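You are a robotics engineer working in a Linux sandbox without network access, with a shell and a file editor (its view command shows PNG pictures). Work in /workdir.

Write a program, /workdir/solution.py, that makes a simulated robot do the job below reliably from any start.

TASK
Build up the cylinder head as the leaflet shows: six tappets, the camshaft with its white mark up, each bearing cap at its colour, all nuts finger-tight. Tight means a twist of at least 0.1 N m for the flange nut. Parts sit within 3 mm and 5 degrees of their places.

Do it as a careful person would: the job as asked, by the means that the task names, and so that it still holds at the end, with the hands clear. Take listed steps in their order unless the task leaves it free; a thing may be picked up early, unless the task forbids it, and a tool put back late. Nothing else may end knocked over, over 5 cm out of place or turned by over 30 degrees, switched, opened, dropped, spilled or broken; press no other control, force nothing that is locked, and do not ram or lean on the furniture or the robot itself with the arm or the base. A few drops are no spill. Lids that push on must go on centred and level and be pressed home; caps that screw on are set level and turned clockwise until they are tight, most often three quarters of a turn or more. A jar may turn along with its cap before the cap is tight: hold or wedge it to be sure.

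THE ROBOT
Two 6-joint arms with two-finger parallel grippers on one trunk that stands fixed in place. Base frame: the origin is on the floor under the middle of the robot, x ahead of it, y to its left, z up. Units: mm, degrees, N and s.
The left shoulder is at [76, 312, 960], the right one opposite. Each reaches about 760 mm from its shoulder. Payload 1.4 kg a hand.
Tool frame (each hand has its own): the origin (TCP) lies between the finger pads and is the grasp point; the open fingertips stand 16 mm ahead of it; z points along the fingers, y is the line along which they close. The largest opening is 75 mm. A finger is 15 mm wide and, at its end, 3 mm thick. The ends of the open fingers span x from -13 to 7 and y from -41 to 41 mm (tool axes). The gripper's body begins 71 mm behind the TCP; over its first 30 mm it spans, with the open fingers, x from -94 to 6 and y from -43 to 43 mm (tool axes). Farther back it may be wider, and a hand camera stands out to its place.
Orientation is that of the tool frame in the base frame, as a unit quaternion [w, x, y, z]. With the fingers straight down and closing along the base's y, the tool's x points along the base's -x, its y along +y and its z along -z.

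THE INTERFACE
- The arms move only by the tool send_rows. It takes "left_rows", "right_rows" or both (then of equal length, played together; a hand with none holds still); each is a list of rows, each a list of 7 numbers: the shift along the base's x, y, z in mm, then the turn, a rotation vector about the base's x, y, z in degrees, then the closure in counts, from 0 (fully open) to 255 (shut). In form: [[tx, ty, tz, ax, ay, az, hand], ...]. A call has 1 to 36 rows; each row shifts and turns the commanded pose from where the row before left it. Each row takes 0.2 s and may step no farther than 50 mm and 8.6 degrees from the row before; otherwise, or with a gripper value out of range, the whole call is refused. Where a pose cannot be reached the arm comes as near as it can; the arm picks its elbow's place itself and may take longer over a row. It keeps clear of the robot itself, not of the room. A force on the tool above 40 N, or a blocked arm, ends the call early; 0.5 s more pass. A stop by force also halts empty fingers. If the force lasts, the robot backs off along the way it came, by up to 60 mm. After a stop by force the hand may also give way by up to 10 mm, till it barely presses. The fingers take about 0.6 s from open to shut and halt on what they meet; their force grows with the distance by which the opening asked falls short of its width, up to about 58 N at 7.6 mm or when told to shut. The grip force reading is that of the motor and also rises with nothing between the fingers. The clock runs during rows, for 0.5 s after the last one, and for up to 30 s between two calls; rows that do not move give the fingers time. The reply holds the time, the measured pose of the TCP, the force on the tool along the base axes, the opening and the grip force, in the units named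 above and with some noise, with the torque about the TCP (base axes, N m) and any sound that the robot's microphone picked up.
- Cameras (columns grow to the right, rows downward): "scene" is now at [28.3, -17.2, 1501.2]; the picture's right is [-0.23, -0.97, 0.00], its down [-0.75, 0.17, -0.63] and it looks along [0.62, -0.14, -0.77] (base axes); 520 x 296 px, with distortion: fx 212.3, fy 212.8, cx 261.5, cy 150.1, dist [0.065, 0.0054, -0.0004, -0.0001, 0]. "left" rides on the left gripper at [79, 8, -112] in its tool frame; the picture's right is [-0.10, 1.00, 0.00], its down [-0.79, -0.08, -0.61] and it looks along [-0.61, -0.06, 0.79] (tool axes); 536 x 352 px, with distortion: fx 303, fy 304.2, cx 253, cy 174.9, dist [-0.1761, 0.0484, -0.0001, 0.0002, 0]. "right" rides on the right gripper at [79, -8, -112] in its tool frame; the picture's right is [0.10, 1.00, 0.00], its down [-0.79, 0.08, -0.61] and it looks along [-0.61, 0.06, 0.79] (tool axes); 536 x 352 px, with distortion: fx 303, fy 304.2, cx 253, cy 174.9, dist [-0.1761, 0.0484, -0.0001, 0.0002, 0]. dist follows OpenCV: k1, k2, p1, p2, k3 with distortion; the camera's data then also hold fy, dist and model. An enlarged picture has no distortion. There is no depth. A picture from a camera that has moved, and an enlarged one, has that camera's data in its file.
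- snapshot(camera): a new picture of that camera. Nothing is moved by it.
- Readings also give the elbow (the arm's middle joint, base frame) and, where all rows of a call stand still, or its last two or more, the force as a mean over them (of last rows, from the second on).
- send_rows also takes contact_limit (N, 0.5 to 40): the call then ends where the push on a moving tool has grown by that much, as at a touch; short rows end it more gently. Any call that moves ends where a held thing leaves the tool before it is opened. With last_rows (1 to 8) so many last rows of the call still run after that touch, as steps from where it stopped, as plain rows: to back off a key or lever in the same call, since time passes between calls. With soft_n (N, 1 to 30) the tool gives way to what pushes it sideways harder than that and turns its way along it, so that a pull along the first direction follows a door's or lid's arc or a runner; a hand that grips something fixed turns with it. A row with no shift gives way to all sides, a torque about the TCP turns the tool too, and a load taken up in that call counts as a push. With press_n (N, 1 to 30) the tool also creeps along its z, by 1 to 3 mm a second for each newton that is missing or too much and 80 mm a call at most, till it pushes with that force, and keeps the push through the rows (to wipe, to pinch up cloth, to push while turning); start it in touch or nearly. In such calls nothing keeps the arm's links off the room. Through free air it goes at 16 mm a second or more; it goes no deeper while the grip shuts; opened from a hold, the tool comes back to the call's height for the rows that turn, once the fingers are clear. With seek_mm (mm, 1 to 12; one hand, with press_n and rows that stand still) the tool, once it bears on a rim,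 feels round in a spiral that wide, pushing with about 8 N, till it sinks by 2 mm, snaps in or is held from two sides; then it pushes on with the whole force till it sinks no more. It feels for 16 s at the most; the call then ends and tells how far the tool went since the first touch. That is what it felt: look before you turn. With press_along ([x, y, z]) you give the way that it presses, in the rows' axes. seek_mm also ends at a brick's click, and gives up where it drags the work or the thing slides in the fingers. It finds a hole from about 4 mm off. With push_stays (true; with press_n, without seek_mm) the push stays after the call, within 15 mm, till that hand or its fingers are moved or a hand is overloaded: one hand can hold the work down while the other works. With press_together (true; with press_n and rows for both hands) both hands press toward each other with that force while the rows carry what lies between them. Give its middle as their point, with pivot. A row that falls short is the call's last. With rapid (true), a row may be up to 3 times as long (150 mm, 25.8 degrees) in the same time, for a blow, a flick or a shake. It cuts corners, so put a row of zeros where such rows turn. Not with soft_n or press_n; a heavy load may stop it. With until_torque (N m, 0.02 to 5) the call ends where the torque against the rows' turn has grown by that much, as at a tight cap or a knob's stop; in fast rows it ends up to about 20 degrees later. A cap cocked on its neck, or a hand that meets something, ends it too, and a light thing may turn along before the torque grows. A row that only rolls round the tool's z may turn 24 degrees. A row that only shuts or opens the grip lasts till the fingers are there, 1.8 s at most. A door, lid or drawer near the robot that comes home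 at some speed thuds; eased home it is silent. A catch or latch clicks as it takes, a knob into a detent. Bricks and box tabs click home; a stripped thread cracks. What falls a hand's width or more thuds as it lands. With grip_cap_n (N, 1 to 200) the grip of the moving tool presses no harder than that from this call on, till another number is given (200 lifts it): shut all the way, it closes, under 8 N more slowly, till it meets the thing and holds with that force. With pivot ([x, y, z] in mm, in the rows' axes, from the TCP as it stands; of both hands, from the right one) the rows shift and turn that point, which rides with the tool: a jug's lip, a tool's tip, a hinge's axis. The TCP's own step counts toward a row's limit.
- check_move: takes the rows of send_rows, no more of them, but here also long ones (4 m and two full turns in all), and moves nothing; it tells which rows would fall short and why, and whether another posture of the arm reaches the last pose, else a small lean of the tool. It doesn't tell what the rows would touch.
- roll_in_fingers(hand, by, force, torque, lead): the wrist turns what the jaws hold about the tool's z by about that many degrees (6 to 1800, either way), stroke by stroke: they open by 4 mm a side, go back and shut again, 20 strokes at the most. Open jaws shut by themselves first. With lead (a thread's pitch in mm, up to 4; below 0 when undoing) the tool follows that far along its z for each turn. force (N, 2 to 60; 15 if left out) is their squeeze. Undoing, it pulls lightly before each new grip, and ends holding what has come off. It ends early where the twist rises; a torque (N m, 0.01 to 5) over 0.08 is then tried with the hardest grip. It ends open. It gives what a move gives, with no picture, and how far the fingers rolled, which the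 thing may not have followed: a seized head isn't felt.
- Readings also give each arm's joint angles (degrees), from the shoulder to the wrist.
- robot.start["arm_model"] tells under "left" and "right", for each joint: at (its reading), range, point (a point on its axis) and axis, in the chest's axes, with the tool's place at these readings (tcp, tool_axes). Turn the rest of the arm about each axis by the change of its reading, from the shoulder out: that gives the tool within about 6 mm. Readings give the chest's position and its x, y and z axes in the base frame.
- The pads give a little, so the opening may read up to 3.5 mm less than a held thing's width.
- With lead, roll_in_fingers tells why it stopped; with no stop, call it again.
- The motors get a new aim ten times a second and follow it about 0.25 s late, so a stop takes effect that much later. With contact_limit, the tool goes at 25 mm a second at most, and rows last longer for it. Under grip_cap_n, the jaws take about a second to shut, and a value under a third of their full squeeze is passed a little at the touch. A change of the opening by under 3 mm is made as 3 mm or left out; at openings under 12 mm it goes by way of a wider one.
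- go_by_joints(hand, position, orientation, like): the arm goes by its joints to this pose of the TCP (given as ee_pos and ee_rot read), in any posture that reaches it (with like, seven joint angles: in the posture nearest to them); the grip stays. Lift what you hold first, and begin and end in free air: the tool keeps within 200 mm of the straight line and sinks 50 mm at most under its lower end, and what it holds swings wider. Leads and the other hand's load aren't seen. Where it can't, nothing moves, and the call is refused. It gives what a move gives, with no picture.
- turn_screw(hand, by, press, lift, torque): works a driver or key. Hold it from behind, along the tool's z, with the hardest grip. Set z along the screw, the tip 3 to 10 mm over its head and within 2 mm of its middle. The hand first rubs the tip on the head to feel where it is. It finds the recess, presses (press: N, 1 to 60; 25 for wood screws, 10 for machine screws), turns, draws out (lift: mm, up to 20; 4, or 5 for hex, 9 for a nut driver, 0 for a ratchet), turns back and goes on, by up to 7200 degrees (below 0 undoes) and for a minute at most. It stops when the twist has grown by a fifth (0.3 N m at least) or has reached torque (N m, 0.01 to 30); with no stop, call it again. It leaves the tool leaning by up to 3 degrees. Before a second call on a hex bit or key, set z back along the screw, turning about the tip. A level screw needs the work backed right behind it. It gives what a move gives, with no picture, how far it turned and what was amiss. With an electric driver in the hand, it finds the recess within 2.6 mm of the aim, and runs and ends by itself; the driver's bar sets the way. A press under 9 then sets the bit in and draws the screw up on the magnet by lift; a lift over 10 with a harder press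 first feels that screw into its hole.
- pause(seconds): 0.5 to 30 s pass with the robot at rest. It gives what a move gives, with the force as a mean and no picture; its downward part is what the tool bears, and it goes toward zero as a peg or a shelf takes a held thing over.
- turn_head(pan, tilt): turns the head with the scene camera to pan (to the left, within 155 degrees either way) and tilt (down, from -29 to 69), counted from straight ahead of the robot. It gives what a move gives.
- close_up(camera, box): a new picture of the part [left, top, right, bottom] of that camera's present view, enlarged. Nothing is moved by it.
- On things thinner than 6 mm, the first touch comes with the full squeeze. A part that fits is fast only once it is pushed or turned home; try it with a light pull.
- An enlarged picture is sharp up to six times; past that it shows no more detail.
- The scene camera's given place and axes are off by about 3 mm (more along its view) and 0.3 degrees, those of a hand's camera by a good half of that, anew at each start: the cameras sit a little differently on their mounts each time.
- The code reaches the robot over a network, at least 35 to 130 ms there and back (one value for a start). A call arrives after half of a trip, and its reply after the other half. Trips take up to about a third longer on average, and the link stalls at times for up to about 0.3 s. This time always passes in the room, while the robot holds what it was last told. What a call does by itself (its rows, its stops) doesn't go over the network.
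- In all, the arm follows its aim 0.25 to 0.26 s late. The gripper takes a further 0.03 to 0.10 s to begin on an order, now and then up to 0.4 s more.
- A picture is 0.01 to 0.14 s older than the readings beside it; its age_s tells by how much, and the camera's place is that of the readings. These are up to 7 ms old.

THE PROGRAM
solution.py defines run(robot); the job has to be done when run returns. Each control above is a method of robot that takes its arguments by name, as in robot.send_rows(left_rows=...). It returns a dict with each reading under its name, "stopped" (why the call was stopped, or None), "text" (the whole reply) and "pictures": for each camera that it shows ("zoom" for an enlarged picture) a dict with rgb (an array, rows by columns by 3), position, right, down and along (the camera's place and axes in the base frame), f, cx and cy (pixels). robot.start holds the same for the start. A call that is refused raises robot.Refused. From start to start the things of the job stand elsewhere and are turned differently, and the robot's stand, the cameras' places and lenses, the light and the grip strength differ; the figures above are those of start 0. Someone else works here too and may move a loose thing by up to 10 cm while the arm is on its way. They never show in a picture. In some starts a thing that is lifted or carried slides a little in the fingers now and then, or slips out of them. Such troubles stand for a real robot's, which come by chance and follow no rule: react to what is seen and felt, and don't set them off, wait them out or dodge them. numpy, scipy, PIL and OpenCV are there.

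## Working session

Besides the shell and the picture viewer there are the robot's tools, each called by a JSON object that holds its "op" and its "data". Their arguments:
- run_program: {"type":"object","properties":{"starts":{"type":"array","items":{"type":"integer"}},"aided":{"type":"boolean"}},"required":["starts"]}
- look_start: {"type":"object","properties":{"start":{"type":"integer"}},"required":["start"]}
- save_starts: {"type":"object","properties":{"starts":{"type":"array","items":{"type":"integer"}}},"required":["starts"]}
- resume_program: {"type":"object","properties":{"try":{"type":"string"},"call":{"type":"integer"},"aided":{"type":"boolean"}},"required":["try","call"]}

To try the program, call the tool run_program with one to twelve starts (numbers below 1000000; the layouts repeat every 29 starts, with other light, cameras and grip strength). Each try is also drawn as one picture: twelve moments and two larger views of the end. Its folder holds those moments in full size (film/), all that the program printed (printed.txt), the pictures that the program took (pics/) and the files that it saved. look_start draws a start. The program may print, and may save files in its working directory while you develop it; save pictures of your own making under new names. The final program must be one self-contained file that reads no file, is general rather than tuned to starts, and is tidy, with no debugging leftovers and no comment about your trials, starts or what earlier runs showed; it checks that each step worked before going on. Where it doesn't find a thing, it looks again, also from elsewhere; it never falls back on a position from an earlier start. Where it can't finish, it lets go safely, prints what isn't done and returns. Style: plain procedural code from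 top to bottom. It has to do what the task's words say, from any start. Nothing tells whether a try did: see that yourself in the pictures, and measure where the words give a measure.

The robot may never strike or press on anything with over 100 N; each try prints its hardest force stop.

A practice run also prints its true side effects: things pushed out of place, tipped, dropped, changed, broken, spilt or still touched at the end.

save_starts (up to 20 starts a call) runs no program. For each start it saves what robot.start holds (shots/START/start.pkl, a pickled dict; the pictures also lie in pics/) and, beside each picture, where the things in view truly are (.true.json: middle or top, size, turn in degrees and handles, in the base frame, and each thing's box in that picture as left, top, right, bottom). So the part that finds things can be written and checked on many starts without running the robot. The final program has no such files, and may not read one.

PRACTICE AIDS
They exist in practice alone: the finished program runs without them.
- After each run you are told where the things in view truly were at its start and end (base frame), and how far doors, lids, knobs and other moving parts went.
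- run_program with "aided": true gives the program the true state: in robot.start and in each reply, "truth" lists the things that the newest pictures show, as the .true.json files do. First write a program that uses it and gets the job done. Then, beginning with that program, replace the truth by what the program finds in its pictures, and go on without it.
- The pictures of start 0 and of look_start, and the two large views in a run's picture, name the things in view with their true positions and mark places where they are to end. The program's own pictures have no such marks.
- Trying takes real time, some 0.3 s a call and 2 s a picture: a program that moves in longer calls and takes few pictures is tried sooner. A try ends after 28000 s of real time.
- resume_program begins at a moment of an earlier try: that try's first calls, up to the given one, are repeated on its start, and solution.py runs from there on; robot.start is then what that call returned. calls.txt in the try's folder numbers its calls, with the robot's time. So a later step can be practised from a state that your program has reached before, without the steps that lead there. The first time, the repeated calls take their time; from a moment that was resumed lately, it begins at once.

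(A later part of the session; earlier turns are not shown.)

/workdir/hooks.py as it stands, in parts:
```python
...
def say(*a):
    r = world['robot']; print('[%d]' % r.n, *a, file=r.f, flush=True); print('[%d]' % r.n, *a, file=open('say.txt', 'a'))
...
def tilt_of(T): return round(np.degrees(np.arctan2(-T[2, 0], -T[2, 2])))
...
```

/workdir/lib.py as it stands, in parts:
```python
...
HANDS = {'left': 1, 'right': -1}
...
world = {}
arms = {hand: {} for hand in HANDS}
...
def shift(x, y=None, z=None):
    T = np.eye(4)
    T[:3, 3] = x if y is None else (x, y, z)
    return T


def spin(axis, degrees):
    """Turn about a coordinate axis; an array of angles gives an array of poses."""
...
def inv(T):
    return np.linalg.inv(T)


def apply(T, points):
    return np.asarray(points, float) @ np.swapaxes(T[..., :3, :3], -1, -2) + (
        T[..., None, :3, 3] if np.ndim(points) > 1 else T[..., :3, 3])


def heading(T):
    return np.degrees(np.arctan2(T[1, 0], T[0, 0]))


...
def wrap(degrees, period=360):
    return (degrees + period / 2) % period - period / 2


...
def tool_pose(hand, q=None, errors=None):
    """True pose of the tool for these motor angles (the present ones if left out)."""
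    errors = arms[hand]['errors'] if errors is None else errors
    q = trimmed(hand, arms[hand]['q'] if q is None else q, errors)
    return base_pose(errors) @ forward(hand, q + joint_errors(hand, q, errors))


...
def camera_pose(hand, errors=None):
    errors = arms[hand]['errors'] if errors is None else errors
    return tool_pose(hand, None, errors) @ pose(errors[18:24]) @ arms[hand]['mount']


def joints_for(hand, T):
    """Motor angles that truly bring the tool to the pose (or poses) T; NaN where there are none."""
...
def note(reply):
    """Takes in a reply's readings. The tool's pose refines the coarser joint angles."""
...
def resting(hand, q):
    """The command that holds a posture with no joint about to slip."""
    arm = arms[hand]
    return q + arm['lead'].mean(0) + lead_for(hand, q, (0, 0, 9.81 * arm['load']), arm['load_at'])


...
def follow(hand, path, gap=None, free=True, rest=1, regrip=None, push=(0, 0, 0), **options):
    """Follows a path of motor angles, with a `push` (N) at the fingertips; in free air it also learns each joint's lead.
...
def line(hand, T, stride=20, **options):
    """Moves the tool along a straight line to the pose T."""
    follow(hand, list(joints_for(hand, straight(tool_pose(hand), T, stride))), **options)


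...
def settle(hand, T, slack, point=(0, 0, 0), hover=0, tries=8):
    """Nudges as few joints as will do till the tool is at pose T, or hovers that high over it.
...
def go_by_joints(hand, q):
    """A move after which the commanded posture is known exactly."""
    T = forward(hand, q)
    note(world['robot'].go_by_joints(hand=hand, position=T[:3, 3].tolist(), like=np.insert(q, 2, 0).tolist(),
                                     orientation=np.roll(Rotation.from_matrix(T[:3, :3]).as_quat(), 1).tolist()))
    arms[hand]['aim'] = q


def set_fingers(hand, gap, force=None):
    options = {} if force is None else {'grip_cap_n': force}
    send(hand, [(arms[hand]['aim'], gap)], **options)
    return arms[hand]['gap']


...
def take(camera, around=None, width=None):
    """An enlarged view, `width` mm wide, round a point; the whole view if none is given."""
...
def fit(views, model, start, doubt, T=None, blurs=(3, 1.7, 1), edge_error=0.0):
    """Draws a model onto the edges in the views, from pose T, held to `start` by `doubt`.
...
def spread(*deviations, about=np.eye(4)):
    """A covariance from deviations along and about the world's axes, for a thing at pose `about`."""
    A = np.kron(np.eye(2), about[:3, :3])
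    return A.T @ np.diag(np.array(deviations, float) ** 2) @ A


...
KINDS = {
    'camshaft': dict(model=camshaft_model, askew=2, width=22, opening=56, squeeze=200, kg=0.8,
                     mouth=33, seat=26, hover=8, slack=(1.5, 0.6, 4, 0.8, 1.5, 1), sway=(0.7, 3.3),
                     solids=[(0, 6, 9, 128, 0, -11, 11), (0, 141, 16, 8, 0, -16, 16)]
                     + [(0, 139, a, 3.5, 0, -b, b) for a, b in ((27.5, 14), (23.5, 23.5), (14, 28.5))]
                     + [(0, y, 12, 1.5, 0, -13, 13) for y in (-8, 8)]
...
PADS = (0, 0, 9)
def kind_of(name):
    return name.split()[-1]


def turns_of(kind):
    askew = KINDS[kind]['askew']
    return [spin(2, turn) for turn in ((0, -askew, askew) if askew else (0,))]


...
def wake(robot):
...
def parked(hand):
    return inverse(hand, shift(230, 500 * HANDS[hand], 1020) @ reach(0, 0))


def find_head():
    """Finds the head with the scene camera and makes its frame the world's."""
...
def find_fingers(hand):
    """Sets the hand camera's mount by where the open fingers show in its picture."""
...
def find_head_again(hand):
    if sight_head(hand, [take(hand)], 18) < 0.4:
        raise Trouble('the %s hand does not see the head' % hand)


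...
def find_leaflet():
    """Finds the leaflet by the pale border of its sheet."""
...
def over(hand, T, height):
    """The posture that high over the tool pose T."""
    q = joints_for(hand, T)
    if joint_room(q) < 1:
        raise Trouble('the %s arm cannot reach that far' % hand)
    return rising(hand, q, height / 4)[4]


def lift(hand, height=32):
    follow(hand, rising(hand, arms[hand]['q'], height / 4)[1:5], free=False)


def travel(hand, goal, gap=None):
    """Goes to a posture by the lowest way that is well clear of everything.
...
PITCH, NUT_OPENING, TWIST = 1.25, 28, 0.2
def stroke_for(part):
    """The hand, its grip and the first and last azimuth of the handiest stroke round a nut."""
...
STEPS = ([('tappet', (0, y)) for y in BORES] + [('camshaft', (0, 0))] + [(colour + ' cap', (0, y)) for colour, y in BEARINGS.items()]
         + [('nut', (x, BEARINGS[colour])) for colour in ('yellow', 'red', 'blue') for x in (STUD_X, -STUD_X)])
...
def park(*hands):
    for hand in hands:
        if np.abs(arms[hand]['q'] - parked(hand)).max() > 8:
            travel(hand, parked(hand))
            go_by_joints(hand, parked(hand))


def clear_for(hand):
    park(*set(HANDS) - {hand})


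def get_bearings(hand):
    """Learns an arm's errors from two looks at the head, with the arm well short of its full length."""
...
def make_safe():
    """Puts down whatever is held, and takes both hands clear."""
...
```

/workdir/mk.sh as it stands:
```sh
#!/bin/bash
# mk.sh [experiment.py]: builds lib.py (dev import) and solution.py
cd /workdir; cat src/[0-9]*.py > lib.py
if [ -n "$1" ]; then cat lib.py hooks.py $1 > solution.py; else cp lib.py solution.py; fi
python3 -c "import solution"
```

```bash
cd /workdir && sed -n 243,460p solution.py; sed -n 1930,1960p solution.py; sed -n 2030,2066p solution.py; sed -n 80,140p hooks.py
```

```text
def read_pose(reply, hand):
    T = shift(reply[hand + '_ee_pos'])
    T[:3, :3] = Rotation.from_quat(np.roll(reply[hand + '_ee_rot'], -1)).as_matrix()
    return T


def note(reply):
    """Takes in a reply's readings. The tool's pose refines the coarser joint angles."""
    for hand, arm in arms.items():
        q = np.delete(reply[hand + '_joint angles'], 2)
        weight = np.array([1 / 0.08] * 3 + [1 / 0.06] * 3)
        A = np.vstack([jacobian(hand, q) * weight[:, None], np.eye(6) / 0.03])
        miss = step_between(forward(hand, q), read_pose(reply, hand)) * weight
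        q = arm['read'] = q + np.linalg.lstsq(A, np.r_[miss, np.zeros(6)], rcond=None)[0]
        q = np.clip(arm.get('q', q), q - BACKLASH, q + BACKLASH)
        keep = np.ones(len(PROBES))
        keep[LOCAL] = np.exp(-np.abs(q - arm.get('q', q)).sum() / 12)
        arm['errors'] = arm['errors'] * keep
        arm['doubt'] = arm['doubt'] * np.outer(keep, keep) + np.diag((1 - keep ** 2) * ERROR_SPREAD ** 2)
        arm.update(q=q, gap=reply[hand + '_finger_gap'], force=np.array(reply[hand + '_wrist_force']))
    return reply


def hold(hand, part):
    arms[hand].update(part=part, load=KINDS[part['kind']]['kg'] if part else 0)


def rows_for(hand, commands):
    """Rows that take the commanded posture through (joint angles, opening) pairs.

    The robot rounds each row, so what is lost by that is carried on to the next."""
    arm, rows = arms[hand], []
    for q, gap in commands:
        probe = forward(hand, np.linspace(arm['aim'], q, 6))
        steps = np.array([step_between(a, b) for a, b in zip(probe, probe[1:])])
        longest = 5 * max(np.linalg.norm(steps[:, :3], axis=1).max() / 45, np.linalg.norm(steps[:, 3:], axis=1).max() / 8)
        poses = forward(hand, np.linspace(arm['aim'], q, int(longest) + 2))
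        for a, b in zip(poses, poses[1:]):
            step = step_between(a, b) + arm['owed']
            row = np.r_[step[:3].round(1), step[3:].round(2)]
            rows.append([*row.tolist(), int(round(np.clip(255 * (1 - gap / OPEN), 0, 255)))])
            arm['owed'] = step - row
        arm['aim'], arm['asked'] = q, gap
    return rows


def send(hand, commands, **options):
    """Runs the commands, and makes sure that they ran out and that nothing was lost."""
    arm = arms[hand]
    if not np.isfinite([q for q, _ in commands]).all():
        raise Trouble('the %s arm cannot reach that far' % hand)
    rows = rows_for(hand, commands)
    for first in range(0, len(rows), 36):
        reply = note(world['robot'].send_rows(**{hand + '_rows': rows[first:first + 36]}, **options))
        stop = reply['stopped'] or 'out of reach' * ('out of reach' in reply['text'])
        if stop:
            wanted, arm['aim'] = arm['aim'], arm['read']
            if 'blocked' in stop and 'row %d ' % len(rows) in stop and arrives_after_all(hand, wanted):
                stop = ''
        part = arm['part']
        if part and ('left the tool' in stop or arm['gap'] < 0.6 * KINDS[part['kind']]['width']):
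            hold(hand, None)
            raise Trouble('the %s has slipped out' % part['name'])
        if stop:
            raise Trouble('the %s arm did not get there: %s' % (hand, stop))


def arrives_after_all(hand, command):
    """Gives an arm that is told as blocked, though nothing pushes on it, the time to come to its command."""
    arm = arms[hand]
    if np.linalg.norm(arm['force']) > 20:
        return False
    go_by_joints(hand, command)
    note(world['robot'].pause(seconds=4))
    if np.abs(resting(hand, arm['q']) - command).max() < 5:
        return True
    go_by_joints(hand, resting(hand, arm['q']))
    return False


def lead_for(hand, q, force, point):
    """The lead with which the joints exert a force (N) at a point of the tool."""
    return np.degrees(jacobian(hand, q, point)[:3].T @ force) / 1000 / STIFFNESS


def resting(hand, q):
    """The command that holds a posture with no joint about to slip."""
    arm = arms[hand]
    return q + arm['lead'].mean(0) + lead_for(hand, q, (0, 0, 9.81 * arm['load']), arm['load_at'])


def slackened(hand, q):
    """The resting command, let down a little where it would lead so far that the arm counted as blocked."""
    command = resting(hand, q)
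    lead = np.linalg.norm((forward(hand, command) - forward(hand, q))[:3, 3])
    return command + np.clip((lead - 66) / 22, 0, 0.6) * LEAD * (0, 1, 1, 1, 0, 0)


def follow(hand, path, gap=None, free=True, rest=1, regrip=None, push=(0, 0, 0), **options):
    """Follows a path of motor angles, with a `push` (N) at the fingertips; in free air it also learns each joint's lead.

    The fingers go to `regrip` before the arm starts, or to `gap` while it moves."""
    arm = arms[hand]
    wanted, path = path, list(np.clip(path, np.minimum(LOW + 1, arm['q']), np.maximum(HIGH - 1, arm['q'])))
    if not (np.abs(np.subtract(wanted, path)) < 4).all():
        raise Trouble('the %s arm cannot reach that far' % hand)
    ways = np.diff([arm['q']] + list(path), axis=0)
    commands = [resting(hand, q) + np.clip(way / 0.05, -1, 1) * (arm['lead'][1] - arm['lead'][0]) / 2
                + lead_for(hand, q, push, PADS) for q, way in zip(path, ways)]
    gap = next(value for value in (regrip, gap, arm['asked']) if value is not None)
    commands += commands[-1:] * rest
    if arm['load'] > HEAVY:
        commands += [commands[-1], slackened(hand, path[-1])]
    send(hand, [(q, gap) for q in [arm['aim']] * (regrip is not None) + commands], **options)
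    for j in np.flatnonzero(np.abs(ways[-3:].sum(0)) > 1.5) if free else ():
        arm['lead'][int(ways[-1, j] > 0), j] += np.clip(0.3 * (path[-1][j] - arm['q'][j]), -0.25, 0.25)
    usual = np.array([-LEAD, LEAD])
    arm['lead'] = np.clip(arm['lead'], usual - 0.9 * LEAD, usual + 0.9 * LEAD)


def calm(hand):
    """Waits till an arm has stopped swinging."""
    for _ in range(8):
        before = tool_pose(hand)
        note(world['robot'].pause(seconds=0.5))
        if np.linalg.norm((tool_pose(hand) - before)[:3, 3]) < 0.6:
            return


def straight(start, end, stride):
    """Poses along the straight way to `end`, at most `stride` mm apart."""
    step = step_between(start, end)
    n = int(max(np.linalg.norm(step[:3]), 6 * np.linalg.norm(step[3:])) / stride) + 1
    return np.array([shift(start[:3, 3]) @ pose(step * k / n) @ shift(-start[:3, 3]) @ start for k in range(1, n + 1)])


def line(hand, T, stride=20, **options):
    """Moves the tool along a straight line to the pose T."""
    follow(hand, list(joints_for(hand, straight(tool_pose(hand), T, stride))), **options)


def nudge(hand, change):
    """Turns the joints by small angles, and learns from how far they went."""
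    arm = arms[hand]
    goal, way, side = arm['q'] + change, np.sign(change), (change > 0).astype(int)
    shaken = (change != 0) & SHAKEN
    kicked = (change != 0) & ~SHAKEN & (np.abs(change) < 0.7)
    commands = np.tile(resting(hand, goal - change * kicked), (17 if shaken.any() else 5, 1))
    commands[-1] = slackened(hand, goal - change * kicked)
    commands[:4] += ~kicked * ~shaken * way * (arm['lead'][1] - arm['lead'][0]) / 2
    commands[0] += kicked * way * (arm['kick'][side, range(6)] + np.abs(change) / 0.42)
    for k, size in enumerate(np.linspace(1.8, 0.8, len(commands) - 1)):
        commands[k] += shaken * KICK * size * np.cos(np.radians(90 * k + np.array((0, 0, 0, 0, 0, 90))))
    send(hand, [(command, arm['asked']) for command in commands])
    arm['q'] = np.where(shaken, arm['read'], arm['q'])
    for j, (short, went) in enumerate(zip(goal - arm['q'], arm['q'] - goal + change)):
        if SHAKEN[j]:
            arm['lead'][:, j] += 0.6 * shaken[j] * np.clip(short, -0.4, 0.4)
        elif not change[j] or (kicked[j] and way[j] * went < -0.1):
            arm['lead'][:, j] -= 0.8 * np.clip(went, -0.4, 0.4)
        elif kicked[j]:
            arm['kick'][side[j], j] = np.clip(arm['kick'][side[j], j] + 1.4 * way[j] * short, 0.4 * KICK[j], 2 * KICK[j])
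        else:
            arm['lead'][:, j] += np.roll((0.6, 0.3), side[j]) * np.clip(short, -0.8, 0.8)


def miss_at(hand, T, point, glide):
    """What a point of the tool lacks to its place in pose T, and how the joints mend that.

    With `glide`, the height apart, it is what would be lacking after the shoulder alone
    had brought the point down."""
    miss = step_between(tool_pose(hand) @ shift(point), T @ shift(point))
    J = np.kron(np.eye(2), world['base'][:3, :3]) @ jacobian(hand, arms[hand]['q'], point)
    slide = np.eye(6) - glide * np.outer(J[:, 1] / J[2, 1] * (1, 1, 0, 1, 1, 1), (0, 0, 1, 0, 0, 0))
    return slide @ miss, slide @ J


def settle(hand, T, slack, point=(0, 0, 0), hover=0, tries=8):
    """Nudges as few joints as will do till the tool is at pose T, or hovers that high over it.

    `slack` is what is allowed along each axis and about each. Returns the miss in slacks.
    The elbow is kept from drifting toward full stretch."""
    jitter = np.array([0.07, 0.25, 0.5, 0.1, 0.07, 0.12])
    slack, least = np.array(slack, float), np.inf
    bend = np.nan_to_num(joints_for(hand, shift(0, 0, hover) @ T)[2], nan=arms[hand]['q'][2])
    for attempt in range(tries + 1):
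        miss, J = miss_at(hand, T, point, hover > 0)
        miss, J = (miss + (0, 0, hover, 0, 0, 0)) / slack, J / slack[:, None]
        size = np.linalg.norm(miss)
        least = min(least, size)
        if size < 1 or size > least + 3 or attempt == tries:
            return size
        miss, J = np.r_[miss, (bend - arms[hand]['q'][2]) / 3], np.vstack([J, np.eye(6)[2] / 3])
        options = []
        for used in np.array(list(itertools.product((False, True), repeat=6)))[1:]:
            change = np.zeros(6)
            change[used] = np.linalg.lstsq(J[:, used], miss, rcond=None)[0]
            cost = ((J @ change - miss) ** 2).sum() + ((J * used * (jitter + 0.1 * np.abs(change))) ** 2).sum()
            options.append((cost + min(joint_room(arms[hand]['q'] + change), 0) ** 2, change))
        nudge(hand, min(options, key=lambda option: option[0])[1])


def go_by_joints(hand, q):
    """A move after which the commanded posture is known exactly."""
    T = forward(hand, q)
    note(world['robot'].go_by_joints(hand=hand, position=T[:3, 3].tolist(), like=np.insert(q, 2, 0).tolist(),
                                     orientation=np.roll(Rotation.from_matrix(T[:3, :3]).as_quat(), 1).tolist()))
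    arms[hand]['aim'] = q


def set_fingers(hand, gap, force=None):
    options = {} if force is None else {'grip_cap_n': force}
    send(hand, [(arms[hand]['aim'], gap)], **options)
    return arms[hand]['gap']


# ---------------------------------------------------------------- pictures

# The fingers hold the nut while the whole hand swings round the stud, stroke by stroke.

PITCH, NUT_OPENING, TWIST = 1.25, 28, 0.2


def stroke_for(part):
    """The hand, its grip and the first and last azimuth of the handiest stroke round a nut."""
    x, y = part['place']
    around = [(T, solid) for T, solid in obstacles(part) if solid[:2] != (x, y) or solid[6] != STUD_TOP]
    azimuths, options = np.arange(170, -171, -5.0), []
    for hand, tilt in itertools.product(HANDS, TILTS):
        poses = shift(x, y, KINDS['nut']['seat']) @ spin(2, azimuths) @ pinch(4, tilt)
        costs = np.max([pose_costs(hand, shift(0, 0, up) @ poses, NUT_OPENING, around, 3, 14 - up) for up in (0, 7)], 0)
        for span in (120, 60, 55, 50, 45, 40, 35):
            worst = np.lib.stride_tricks.sliding_window_view(costs, span // 5 + 1).max(1)
            first = azimuths[worst.argmin()]
            cost = 3 * worst.min() + 1500 / span + 4 * (span % 60 > 0) + 0.15 * abs(tilt - 10)
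            options.append((cost, hand, pinch(4, tilt), first, first - span))
    cost, *stroke = cheapest(options)
    if cost == np.inf:
        raise Trouble('no hand can turn the %s' % part['name'])
    return stroke


def nut_height(hand, part, heights):
    """Measures the height of a nut on its stud, near one of the heights; the first if it does not show."""
    view = take(hand, (*part['place'], np.mean(heights) + 5), 100)
    masked = dict(view, barred=view['barred'].copy())
    bar(masked, shift(*part['place'], 0), [(0, 0, 0, 0, 7, min(heights), max(heights) + 10)])
    sight_head(hand, [masked])
    fits = [fit([dict(view, pose=camera_pose(hand))], nut_model, shift(*part['place'], height) @ turn,


def park(*hands):
    for hand in hands:
        if np.abs(arms[hand]['q'] - parked(hand)).max() > 8:
            travel(hand, parked(hand))
            go_by_joints(hand, parked(hand))


def clear_for(hand):
    park(*set(HANDS) - {hand})


def get_bearings(hand):
    """Learns an arm's errors from two looks at the head, with the arm well short of its full length."""
    s, seen = HANDS[hand], 0
    for place, azimuth in (((-70, 70 * s, 110), -25), ((-40, 60 * s, 90), -60), ((-90, 30 * s, 110), -40), ((-60, 90 * s, 130), -50)):
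        ways = [shift(place) @ spin(2, azimuth * s) @ shift(-back, 0, 0) @ reach(0, 25) for back in range(0, 240, 10)]
        ways = joints_for(hand, np.array(ways))
        follow(hand, [ways[np.minimum(joint_room(ways), 22).argmax()]], 30)
        calm(hand)
        seen += sight_head(hand, [take(hand)], 18 if seen else 45) > 0.4
        if seen == 2:
            return park(hand)
    raise Trouble('the %s hand does not see the head' % hand)


def get_ready():
    for hand in HANDS:
        go_by_joints(hand, parked(hand))
    find_head()
    survey()
    for hand in HANDS:
        find_fingers(hand)
        get_bearings(hand)


    try: _send(h, commands, **k)
    finally:
        if heavy: say('lead', round(np.linalg.norm((forward(h, commands[-1][0]) - forward(h, arms[h]['read']))[:3, 3])), commands[-1][0] - arms[h]['read'])
_print = print
def print(*a, **k):
    if 'file' not in k: say('TROUBLE', *a)
    _print(*a, **k)
_wake = wake
def wake(robot): _wake(Logged(robot))
_install = install
def install(name, place):
    os.makedirs('states', exist_ok=True); n = world['robot'].n
    pickle.dump(({k: v for k, v in world.items() if k not in ('robot', 'first views')}, arms), open('states/%04d.pkl' % n, 'wb')); say('STEP', name, place, world['robot'].last.get('time'))
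    _install(name, place)
def load(robot, path):
    w, a = pickle.load(open(path, 'rb')); world.update(w, robot=Logged(robot))
    for h in HANDS: arms[h].update(a[h], owed=np.zeros(6))
_sight = sight_head
def sight_head(h, views, within=0):
    e0, d0, t0 = arms[h]['errors'].copy(), arms[h]['doubt'].copy(), tool_pose(h)
    r = _sight(h, views, within); de = arms[h]['errors'] - e0
    say('sight', h, within, round(r, 2), step_between(t0, tool_pose(h)).round(1), 'chi', round(de @ inv(d0) @ de, 1), 'q', arms[h]['q'].round())
    return r
traced('push_upright', lambda r, p, f: (r, f))
traced('righting', lambda r, p: (round(r[0]), r[0] < np.inf and (r[1], apply(r[2], PADS), r[3])))
```

```bash
cd /workdir && sed -n 483,511p solution.py; sed -n 1225,1238p solution.py; tail -5 runs/070_start5012/calls.txt
cat > exp_u.py <<'E'

class Begun:
    def __init__(s, r):
        s.r = r; s.Refused = r.Refused
        s.start = dict(r.pause(seconds=0.5))
        s.start['pictures'] = {c: r.snapshot(camera=c)['pictures'][c] for c in ('scene', 'left', 'right')}
    def __getattr__(s, name): return getattr(s.r, name)

def true_nut(camera, place):
    t = world['robot'].snapshot(camera=camera)['truth']
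    t = t['things'] if isinstance(t, dict) else t
    p = apply(inv(world['base']), (*place, 50))
    near = [x for x in t if 'nut' in x['name'] and np.linalg.norm(np.array(x['centre'][:2]) - p[:2]) < 20]
    return near[0]['yaw'] if near else np.nan

def probe(part):
    part['state'] = 'loose'
    hand, grip, first, last = stroke_for(part)
    arm, seat = arms[hand], KINDS['nut']['seat']
    at = lambda az: shift(*part['place'], seat + 0.4) @ spin(2, az) @ grip
    clear_for(hand)
    travel(hand, over(hand, at((first + last) / 2), 26), NUT_OPENING)
    find_head_again(hand)
    view = take(hand, (*part['place'], seat + 5), 100)
    T = max((fit([dict(view, pose=camera_pose(hand))], nut_model, shift(*part['place'], seat) @ turn, spread(1, 1, 1, 2, 2, 20), blurs=(8, 5, 3, 1.7, 1))
             for turn in turns_of('nut')), key=lambda r: r[2])[0]
    centre = (first + last) / 2 - 12
    a0 = centre + wrap(heading(T) - centre, 60)
    y0 = true_nut(hand, part['place'])
    say('NUT', part['place'], hand, 'tilt', tilt_of(grip), 'range', first, last, 'a0', round(a0), 'true yaw', y0)
    if a0 + 25 > first + 8 or a0 < last - 4:
        say('SKIP'); part['state'] = 'fitted'; park(hand); return
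    line(hand, over(hand, at(a0), 26), 5)
    line(hand, at(a0), 5)
    settle(hand, at(a0), (1.5, 1.5, 1.5, 6, 6, 4), PADS, tries=5)
    set_fingers(hand, 0, 40); note(world['robot'].pause(seconds=1))
    def step(az, way):
        follow(hand, [joints_for(hand, at(az))], free=False, rest=2)
        tz = np.mean([note(world['robot'].pause(seconds=0.5))[hand + '_torque'][2] for _ in range(3)])
        turned = wrap(true_nut(hand, part['place']) - y0)
        say('DATA', part['place'], way, 'cmd %.0f' % (az - a0), 'hand %.1f' % wrap(heading(tool_pose(hand) @ inv(grip)) - a0), 'nut %.0f' % turned, 'tz %.3f' % tz, 'gap', arm['gap'])
        return turned
    az = a0
    try:
        while az < a0 + 48:
            az += 4
            if step(az, 'ccw') > 26: break
        while az > a0 - 30:
            az -= 2.5
            if step(az, 'cw') < -4 or arm['gap'] > 13.4: break
    except Trouble as e:
        say('TROUBLE', e)
    set_fingers(hand, NUT_OPENING); go_by_joints(hand, resting(hand, arm['q']))
    lift(hand); part['state'] = 'fitted'; park(hand)

def run(robot):
    wake(Begun(robot))
    for hand in HANDS: go_by_joints(hand, parked(hand))
    find_head()
    world['parts'] = [dict(name=n, kind=kind_of(n), state='fitted', place=p, pose=shift(*p, KINDS[kind_of(n)]['seat'])) for n, p in STEPS]
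    find_leaflet()
    for hand in HANDS: find_fingers(hand); get_bearings(hand)
    for part in [p for p in world['parts'] if p['kind'] == 'nut']:
        try: probe(part)
        except Trouble as e:
            say('TROUBLE', e); part['state'] = 'fitted'; make_safe()
E
./mk.sh exp_u.py; md5sum lib.py
```

```text
def take(camera, around=None, width=None):
    """An enlarged view, `width` mm wide, round a point; the whole view if none is given."""
    lens = world['lenses'][camera]
    rows, columns = lens['rgb'].shape[:2]
    box = [0, 0, columns, rows]
    if around is not None:
        at = apply(inv(world['scene'] if camera == 'scene' else camera_pose(camera)), around)
        u, v = at[:2] / at[2] * np.polyval([lens['dist'][1], lens['dist'][0], 1], min(1, (at[:2] ** 2).sum() / at[2] ** 2))
        half = np.clip(width / 2 * lens['f'] / at[2], columns / 12, columns / 2) * np.array([1, rows / columns])
        middle = np.clip((lens['cx'] + lens['f'] * u, lens['cy'] + lens['f'] * v), half, (columns, rows) - half)
        box = [int(round(edge)) for edge in (*(middle - half), *(middle + half))]
    picture = world['robot'].close_up(camera=camera, box=box)['pictures']['zoom']
    rgb = np.asarray(picture['rgb'], np.float32) / 255
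    view = dict(camera=camera, f=picture['f'], centre=np.array([picture['cx'], picture['cy']]),
                rgb=rgb, smooth=cv2.GaussianBlur(np.sqrt(rgb), (0, 0), 0.7), barred=np.zeros(rgb.shape[:2], np.uint8))
    if camera == 'scene':
        view['pose'] = world['scene'] = world['base'] @ camera_in_base(picture)
        return view
    view.update(pose=camera_pose(camera), tool=tool_pose(camera), gap=arms[camera]['gap'])
    for side, (a, b) in itertools.product((-1, 1), zip(FINGER, FINGER[1:])):
        blot(view, apply(view['tool'], [(x, side * (view['gap'] / 2 + y), z) for z, back, front, thick in (a, b)
                                        for x in (back - 1, front + 1) for y in (-0.7, thick + 1)]))
    blot(view, apply(view['tool'], list(itertools.product((-80, 10), (-65, 65), (-54, -100)))))
    return view


# ---------------------------------------------------------------- fitting outlines
# A model is a function that gives, for an eye at some place in the thing's own frame,
# the points of the edges in sight and the direction of the edge at each.
def survey():
    """Looks over the table with the scene camera and lists the loose parts anew."""
    world['parts'] = fitted()
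    find_leaflet()
    views = [take('scene', (x, y, TABLE), 600) for x in (-140, 160) for y in (-300, 0, 300)]
    recognise(views)
    firsts = world.setdefault('first views', views)
    for name in missing():
        if name != 'camshaft':
            find_fallen(name, [guess for pair in zip(views, firsts) for guess in changes(*pair)])
        elif 'cradle' in world['fixtures']:
            find_shaft_on_head()


1065 2448.7 s send_rows
1066 2452.3 s send_rows
1067 2453.4 s pause
1068 2454.2 s go_by_joints
1069 2454.3 s close_up
1499eda08420f0756dca5179999df542  lib.py
```

{"op": "resume_program", "data": {"try": "070_start5012", "call": 1068, "aided": true}}

```text
start 5012: the program crashed; ended at 2500 s after 39 calls; force stops 0; side effects: none; picture: runs/071_start5012/film.png
truly, at the start (base frame, mm): bucket tappet middle [356.0, 98.0, 752.0], turned -112.0 degrees; bucket tappet middle [403.0, 263.0, 752.0], turned 56.0 degrees; bucket tappet middle [472.0, 296.0, 752.0], turned 101.0 degrees; bucket tappet middle [468.0, 238.0, 752.0], turned -138.0 degrees; bucket tappet middle [663.0, 241.0, 752.0], turned -69.0 degrees; bucket tappet middle [593.0, 282.0, 752.0], turned -175.0 degrees; camshaft middle [275.0, -346.0, 775.0], turned -87.0 degrees; red-marked bearing cap middle [343.0, -344.0, 749.0], turned -9.0 degrees; yellow-marked bearing cap middle [472.0, -474.0, 749.0], turned 69.0 degrees; blue-marked bearing cap middle [324.0, -166.0, 749.0], turned -74.0 degrees; flange nut middle [255.0, 134.0, 745.0], turned 160.0 degrees; flange nut middle [297.0, 114.0, 745.0], turned 88.0 degrees; flange nut middle [391.0, 405.0, 745.0], turned -52.0 degrees; flange nut middle [366.0, 141.0, 745.0], turned 19.0 degrees; flange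 nut middle [350.0, 212.0, 745.0], turned -13.0 degrees; flange nut middle [541.0, 244.0, 745.0], turned -170.0 degrees
truly, at the end (base frame, mm): bucket tappet middle [475.0, 10.0, 828.0], turned -102.0 degrees; bucket tappet middle [475.0, -70.0, 828.0], turned 86.0 degrees; bucket tappet middle [475.0, -30.0, 828.0], turned 68.0 degrees; bucket tappet middle [475.0, 50.0, 828.0], turned 93.0 degrees; camshaft middle [475.0, -37.0, 855.0], turned -90.0 degrees; red-marked bearing cap middle [475.0, 30.0, 864.0], turned -90.0 degrees; yellow-marked bearing cap middle [475.0, -50.0, 864.0], turned 90.0 degrees; blue-marked bearing cap middle [475.0, -130.0, 864.0], turned -90.0 degrees; flange nut middle [451.0, -50.0, 879.0], turned 111.0 degrees; flange nut middle [499.0, -50.0, 879.0], turned 61.0 degrees; flange nut middle [451.0, 30.0, 879.0], turned -162.0 degrees; flange nut middle [499.0, -130.0, 879.0], turned -9.0 degrees; flange nut middle [451.0, -130.0, 879.0], turned -83.0 degrees; flange nut middle [499.0, 30.0, 879.0], turned 143.0 degrees; leaflet middle [757.0, -51.0, 873.0], turned -93.0 degrees; camshaft cradle middle [273.0, -359.0, 757.0], turned -87.0 degrees
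Traceback (most recent call last):
  File "solution.py", line 2362, in run
    try: probe(part)
         ~~~~~^^^^^^
  File "solution.py", line 2331, in probe
    line(hand, over(hand, at(a0), 26), 5)
    ~~~~^^^^^^^^^^^^^^^^^^^^^^^^^^^^^^^^^
  File "solution.py", line 381, in line
    follow(hand, list(joints_for(hand, straight(tool_pose(hand), T, stride))), **options)
                                       ~~~~~~~~^^^^^^^^^^^^^^^^^^^^^^^^^^^^
  File "solution.py", line 374, in straight
    step = step_between(start, end)
  File "solution.py", line 61, in step_between
    return np.r_[B[:3, 3] - A[:3, 3], six(B @ inv(A))[3:]]
                 ~^^^^^^^
IndexError: too many indices for array: array is 1-dimensional, but 2 were indexed
```

```bash
cd /workdir && sed -i 's/line(hand, over(hand, at(a0), 26), 5)/line(hand, shift(0, 0, 26) @ at(a0), 5)/' exp_u.py && ./mk.sh exp_u.py; grep 'NUT\|TROUBLE' runs/071_start5012/say.txt; sed -n 1341,1352p lib.py
```

```text
[35] NUT (24, 0) right tilt 45 range 90.0 -30.0 a0 31 true yaw 61.0
def over(hand, T, height):
    """The posture that high over the tool pose T."""
    q = joints_for(hand, T)
    if joint_room(q) < 1:
        raise Trouble('the %s arm cannot reach that far' % hand)
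    return rising(hand, q, height / 4)[4]


def lift(hand, height=32):
    follow(hand, rising(hand, arms[hand]['q'], height / 4)[1:5], free=False)
```

{"op": "resume_program", "data": {"try": "070_start5012", "call": 1068, "aided": true}}

```text
start 5012: the program ran to its end; ended at 3264 s after 777 calls; force stops 0; side effects: none; picture: runs/072_start5012/film.png
truly, at the start (base frame, mm): bucket tappet middle [356.0, 98.0, 752.0], turned -112.0 degrees; bucket tappet middle [403.0, 263.0, 752.0], turned 56.0 degrees; bucket tappet middle [472.0, 296.0, 752.0], turned 101.0 degrees; bucket tappet middle [468.0, 238.0, 752.0], turned -138.0 degrees; bucket tappet middle [663.0, 241.0, 752.0], turned -69.0 degrees; bucket tappet middle [593.0, 282.0, 752.0], turned -175.0 degrees; camshaft middle [275.0, -346.0, 775.0], turned -87.0 degrees; red-marked bearing cap middle [343.0, -344.0, 749.0], turned -9.0 degrees; yellow-marked bearing cap middle [472.0, -474.0, 749.0], turned 69.0 degrees; blue-marked bearing cap middle [324.0, -166.0, 749.0], turned -74.0 degrees; flange nut middle [255.0, 134.0, 745.0], turned 160.0 degrees; flange nut middle [297.0, 114.0, 745.0], turned 88.0 degrees; flange nut middle [391.0, 405.0, 745.0], turned -52.0 degrees; flange nut middle [366.0, 141.0, 745.0], turned 19.0 degrees; flange nut middle [350.0, 212.0, 745.0], turned -13.0 degrees; flange nut middle [541.0, 244.0, 745.0], turned -170.0 degrees
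truly, at the end (base frame, mm): bucket tappet middle [475.0, 10.0, 828.0], turned -102.0 degrees; bucket tappet middle [475.0, -70.0, 828.0], turned 86.0 degrees; bucket tappet middle [475.0, -110.0, 828.0], turned -167.0 degrees; bucket tappet middle [475.0, -150.0, 828.0], turned 26.0 degrees; camshaft middle [475.0, -37.0, 855.0], turned -90.0 degrees; red-marked bearing cap middle [475.0, 30.0, 864.0], turned -91.0 degrees; yellow-marked bearing cap middle [475.0, -50.0, 864.0], turned 90.0 degrees; blue-marked bearing cap middle [475.0, -130.0, 864.0], turned -90.0 degrees; flange nut middle [451.0, -50.0, 879.0], turned 109.0 degrees; flange nut middle [499.0, -50.0, 879.0], turned 56.0 degrees; flange nut middle [451.0, 30.0, 879.0], turned -157.0 degrees; flange nut middle [499.0, -130.0, 879.0], turned -14.0 degrees; flange nut middle [451.0, -130.0, 879.0], turned -88.0 degrees; flange nut middle [499.0, 30.0, 879.0], turned 169.0 degrees; camshaft cradle middle [273.0, -359.0, 757.0], turned -87.0 degrees
```

```bash
cd /workdir && ./mk.sh && md5sum solution.py && grep 'NUT\|TROUBLE\|DATA\|SKIP' runs/072_start5012/say.txt | sed 's/^\[[0-9]*\] //; s/DATA ([-0-9, ]*) //' | cut -c1-150
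```

```text
1499eda08420f0756dca5179999df542  solution.py
NUT (24, 0) right tilt 45 range 90.0 -30.0 a0 31 true yaw 61.0
ccw cmd 4 hand 4.0 nut 4 tz -0.077 gap 12.2
ccw cmd 8 hand 8.1 nut 8 tz -0.057 gap 12.2
ccw cmd 12 hand 12.2 nut 12 tz -0.073 gap 12.2
ccw cmd 16 hand 15.9 nut 16 tz -0.070 gap 12.2
ccw cmd 20 hand 20.1 nut 20 tz -0.063 gap 12.2
ccw cmd 24 hand 23.8 nut 24 tz -0.090 gap 12.2
ccw cmd 28 hand 27.7 nut 28 tz -0.063 gap 12.2
cw cmd 26 hand 25.8 nut 26 tz 0.077 gap 12.2
cw cmd 23 hand 23.1 nut 23 tz 0.060 gap 12.2
cw cmd 20 hand 20.7 nut 21 tz 0.050 gap 12.2
cw cmd 18 hand 17.9 nut 18 tz 0.053 gap 12.2
cw cmd 16 hand 15.6 nut 16 tz 0.063 gap 12.2
cw cmd 13 hand 13.2 nut 13 tz 0.053 gap 12.2
cw cmd 10 hand 10.8 nut 11 tz 0.073 gap 12.2
cw cmd 8 hand 7.8 nut 8 tz 0.077 gap 12.2
cw cmd 6 hand 5.3 nut 4 tz 0.067 gap 12.2
cw cmd 3 hand 3.2 nut 3 tz 0.110 gap 12.2
cw cmd 0 hand 0.6 nut 1 tz 0.140 gap 12.2
cw cmd -2 hand -1.4 nut -1 tz 0.150 gap 12.2
cw cmd -4 hand -4.2 nut -3 tz 0.157 gap 12.2
cw cmd -7 hand -6.5 nut -5 tz 0.190 gap 12.2
NUT (-24, 0) right tilt 30 range 90.0 -30.0 a0 25 true yaw 114.0
ccw cmd 4 hand 3.5 nut 3 tz -0.163 gap 12.2
ccw cmd 8 hand 7.7 nut 7 tz -0.127 gap 12.2
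ccw cmd 12 hand 11.8 nut 11 tz -0.067 gap 12.2
ccw cmd 16 hand 16.0 nut 16 tz -0.073 gap 12.2
ccw cmd 20 hand 20.1 nut 20 tz -0.053 gap 12.2
ccw cmd 24 hand 23.8 nut 24 tz -0.050 gap 12.2
ccw cmd 28 hand 27.8 nut 28 tz -0.043 gap 12.2
cw cmd 26 hand 25.3 nut 25 tz 0.040 gap 12.2
cw cmd 23 hand 22.8 nut 23 tz 0.057 gap 12.2
cw cmd 20 hand 20.2 nut 20 tz 0.070 gap 12.2
cw cmd 18 hand 17.7 nut 18 tz 0.053 gap 12.2
cw cmd 16 hand 15.3 nut 16 tz 0.043 gap 12.2
cw cmd 13 hand 12.8 nut 13 tz 0.057 gap 12.2
cw cmd 10 hand 10.5 nut 11 tz 0.057 gap 12.2
cw cmd 8 hand 8.2 nut 9 tz 0.077 gap 12.2
cw cmd 6 hand 5.6 nut 6 tz 0.143 gap 12.2
cw cmd 3 hand 3.6 nut 5 tz 0.180 gap 12.2
cw cmd 0 hand 1.2 nut 3 tz 0.143 gap 12.2
cw cmd -2 hand -1.5 nut 1 tz 0.193 gap 12.2
cw cmd -4 hand -3.5 nut 0 tz 0.223 gap 12.2
cw cmd -7 hand -5.9 nut -2 tz 0.233 gap 12.3
cw cmd -10 hand -8.1 nut -4 tz 0.290 gap 12.3
cw cmd -12 hand -10.7 nut -5 tz 0.313 gap 12.5
NUT (24, 80) left tilt 38 range 20.0 -100.0 a0 -67 true yaw 143.0
ccw cmd 4 hand 4.1 nut -1 tz -0.063 gap 14.4
ccw cmd 8 hand 7.7 nut 1 tz -0.090 gap 14.4
ccw cmd 12 hand 12.0 nut 5 tz -0.083 gap 14.4
ccw cmd 16 hand 15.9 nut 9 tz -0.063 gap 14.4
ccw cmd 20 hand 19.8 nut 13 tz -0.087 gap 14.4
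ccw cmd 24 hand 23.8 nut 17 tz -0.077 gap 14.4
ccw cmd 28 hand 27.9 nut 21 tz -0.080 gap 14.4
ccw cmd 32 hand 31.6 nut 25 tz -0.083 gap 14.4
ccw cmd 36 hand 36.0 nut 29 tz -0.090 gap 14.4
cw cmd 34 hand 33.5 nut 26 tz 0.057 gap 14.4
NUT (-24, 80) left tilt 50 range -45.0 -105.0 a0 -73 true yaw -162.0
ccw cmd 4 hand 3.1 nut 0 tz -0.213 gap 12.2
ccw cmd 8 hand 7.1 nut 3 tz -0.227 gap 12.3
ccw cmd 12 hand 11.1 nut 6 tz -0.277 gap 12.3
ccw cmd 16 hand 15.3 nut 10 tz -0.253 gap 12.3
ccw cmd 20 hand 19.2 nut 15 tz -0.163 gap 12.3
ccw cmd 24 hand 23.5 nut 21 tz -0.097 gap 12.2
ccw cmd 28 hand 27.8 nut 26 tz -0.080 gap 12.2
ccw cmd 32 hand 32.0 nut 30 tz -0.053 gap 12.2
cw cmd 30 hand 29.3 nut 28 tz 0.073 gap 12.2
cw cmd 27 hand 26.6 nut 25 tz 0.073 gap 12.2
cw cmd 24 hand 24.4 nut 23 tz 0.073 gap 12.2
cw cmd 22 hand 22.1 nut 21 tz 0.067 gap 12.2
cw cmd 20 hand 19.3 nut 18 tz 0.093 gap 12.2
cw cmd 17 hand 16.9 nut 16 tz 0.130 gap 12.2
cw cmd 14 hand 14.4 nut 14 tz 0.180 gap 12.2
cw cmd 12 hand 11.9 nut 13 tz 0.180 gap 12.2
cw cmd 10 hand 9.4 nut 11 tz 0.197 gap 12.2
cw cmd 7 hand 7.1 nut 9 tz 0.247 gap 12.3
cw cmd 4 hand 4.6 nut 7 tz 0.273 gap 12.3
cw cmd 2 hand 2.3 nut 6 tz 0.347 gap 12.5
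cw cmd -0 hand -0.1 nut 6 tz 0.320 gap 12.7
cw cmd -3 hand -2.6 nut 5 tz 0.327 gap 12.9
cw cmd -6 hand -5.2 nut 5 tz 0.310 gap 13.1
cw cmd -8 hand -7.8 nut 5 tz 0.247 gap 13.3
cw cmd -10 hand -10.5 nut 5 tz 0.263 gap 13.5
NUT (24, -80) right tilt 30 range 80.0 -40.0 a0 20 true yaw -9.0
ccw cmd 4 hand 4.0 nut 3 tz -0.093 gap 12.2
ccw cmd 8 hand 8.1 nut 7 tz -0.063 gap 12.2
ccw cmd 12 hand 12.1 nut 11 tz -0.060 gap 12.2
ccw cmd 16 hand 15.8 nut 14 tz -0.057 gap 12.2
ccw cmd 20 hand 19.9 nut 19 tz -0.063 gap 12.2
ccw cmd 24 hand 23.9 nut 22 tz -0.067 gap 12.2
ccw cmd 28 hand 28.1 nut 27 tz -0.073 gap 12.2
cw cmd 26 hand 25.5 nut 24 tz 0.047 gap 12.2
cw cmd 23 hand 22.9 nut 21 tz 0.050 gap 12.2
cw cmd 20 hand 20.4 nut 19 tz 0.063 gap 12.2
cw cmd 18 hand 17.8 nut 17 tz 0.040 gap 12.2
cw cmd 16 hand 15.1 nut 14 tz 0.047 gap 12.2
cw cmd 13 hand 12.6 nut 11 tz 0.050 gap 12.2
cw cmd 10 hand 10.7 nut 9 tz 0.033 gap 12.2
cw cmd 8 hand 7.7 nut 6 tz 0.067 gap 12.2
cw cmd 6 hand 5.0 nut 2 tz 0.037 gap 12.2
cw cmd 3 hand 3.1 nut 2 tz 0.103 gap 12.2
cw cmd 0 hand 0.9 nut 0 tz 0.140 gap 12.2
cw cmd -2 hand -1.5 nut -1 tz 0.157 gap 12.2
cw cmd -4 hand -3.9 nut -3 tz 0.183 gap 12.2
cw cmd -7 hand -6.1 nut -5 tz 0.200 gap 12.2
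NUT (-24, -80) right tilt 20 range 85.0 -35.0 a0 6 true yaw -83.0
ccw cmd 4 hand 3.2 nut 0 tz -0.233 gap 12.2
ccw cmd 8 hand 7.2 nut 4 tz -0.193 gap 12.3
ccw cmd 12 hand 11.4 nut 9 tz -0.110 gap 12.2
ccw cmd 16 hand 15.8 nut 14 tz -0.073 gap 12.2
ccw cmd 20 hand 20.0 nut 18 tz -0.043 gap 12.2
ccw cmd 24 hand 23.9 nut 22 tz -0.057 gap 12.2
ccw cmd 28 hand 27.8 nut 26 tz -0.040 gap 12.2
ccw cmd 32 hand 31.9 nut 31 tz -0.060 gap 12.2
cw cmd 30 hand 29.3 nut 28 tz 0.067 gap 12.2
cw cmd 27 hand 26.8 nut 26 tz 0.050 gap 12.2
cw cmd 24 hand 24.5 nut 23 tz 0.053 gap 12.2
cw cmd 22 hand 22.0 nut 21 tz 0.063 gap 12.2
cw cmd 20 hand 19.5 nut 19 tz 0.050 gap 12.2
cw cmd 17 hand 16.9 nut 16 tz 0.077 gap 12.2
cw cmd 14 hand 14.4 nut 14 tz 0.053 gap 12.2
cw cmd 12 hand 12.2 nut 12 tz 0.083 gap 12.2
cw cmd 10 hand 9.9 nut 10 tz 0.113 gap 12.2
cw cmd 7 hand 7.3 nut 7 tz 0.153 gap 12.2
cw cmd 4 hand 4.9 nut 6 tz 0.167 gap 12.2
cw cmd 2 hand 2.7 nut 4 tz 0.183 gap 12.2
cw cmd -0 hand 0.3 nut 2 tz 0.227 gap 12.2
cw cmd -3 hand -2.1 nut 0 tz 0.273 gap 12.3
cw cmd -6 hand -4.3 nut -1 tz 0.280 gap 12.3
cw cmd -8 hand -6.9 nut -3 tz 0.320 gap 12.3
cw cmd -10 hand -9.0 nut -4 tz 0.347 gap 12.5
cw cmd -13 hand -11.6 nut -4 tz 0.293 gap 12.7
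cw cmd -16 hand -14.1 nut -5 tz 0.340 gap 12.9
```

```bash
cd /workdir
grep -h 'stroke_for' runs/0{57,62,69,47,40}_*/say.txt | awk '{print $5, $6-$7}' | sort | uniq -c | sort -k3,3n -k2,2n | awk '{a[$3]+=$1; t[$3]=t[$3]" "$2":"$1} END{for(k in a) print k, a[k], t[k]}' | sort -n
grep -l 'stroke_for' runs/069*/say.txt | head -1 | xargs grep 'stroke_for'; ls src; grep -n 'def pinch' -A10 lib.py; grep -n 'def pose_costs' -A14 lib.py; grep -n '^TILTS' lib.py
```

```text
40 1  55:1
50 3  55:3
60 24  30:1 38:5 45:3 50:7 55:8
120 21  10:5 20:2 30:4 38:2 45:2 50:4 55:2
[706] stroke_for ===== right 55 50 -10
[848] stroke_for ===== right 50 50 -10
[991] stroke_for ===== left 55 10 -50
[1145] stroke_for ===== left 50 20 -40
[1286] stroke_for ===== right 55 45 -15
[1440] stroke_for ===== right 45 40 -20
1_kin.py
2_move.py
3_see.py
4_models.py
5_survey.py
5b_parts.py
6_plan.py
7_handle.py
8_nuts.py
9_job.py
1384:def pinch(lowest, tilt, turn=0):
1385-    """Tool pose that puts the fingertips over a point, their lowest corner at this height."""
1386-    t = np.radians(tilt)
1387-    return shift(0, 0, lowest + 5.6 * (np.cos(t) + abs(np.sin(t)))) @ reach(turn, tilt) @ shift(-0.3, 0, -9.4)
1388-
1389-
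1390-TILTS = (-20, -10, 0, 10, 20, 30, 38, 45, 50, 55)
1391-# How deep a part is guided into its place before it is let go, and what it costs to make do with less.
1392-SINKS = {'tappet': ((7, 0), (4, 4), (1, 11)), 'nut': ((5, 0),), 'cap': ((22, 0), (14, 4)), 'camshaft': ((7, 0),)}
1393-
1394-
1421:def pose_costs(hand, poses, gap, around, spacing, rise, kg=0):
1422-    """How awkward tool poses are, by the joints' and the hand's room; inf where they can't be had."""
1423-    cost, q, raised = np.full(poses.shape[:-2], np.inf), joints_for(hand, poses), joints_for(hand, shift(0, 0, rise) @ poses)
1424-    joints = np.minimum(joint_room(q), joint_room(raised) + 3)
1425-    bend = np.minimum(elbow(hand, q), elbow(hand, raised))
1426-    ok = (joints > 5) & (bend > LOW[2] + 3)
1427-    if ok.any():
1428-        room = hand_room(hand, poses[ok], gap, around, spacing)
1429-        stretch = (45 / (bend[ok] - 14)) ** 4 + (sag(hand, q[ok], kg) / 25) ** 2
1430-        cost[ok] = np.where(room > 0.5, 12 / np.maximum(room, 0.5), np.inf) + 40 / joints[ok] + stretch
1431-    for other, failed in world['failures']:
1432-        cost += 10 * (other == hand) * (np.linalg.norm((poses - failed) * (1, 1, 1, 0.015), axis=(-1, -2)) < 0.5)
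1433-    return cost
1434-
1435-
1390:TILTS = (-20, -10, 0, 10, 20, 30, 38, 45, 50, 55)
```

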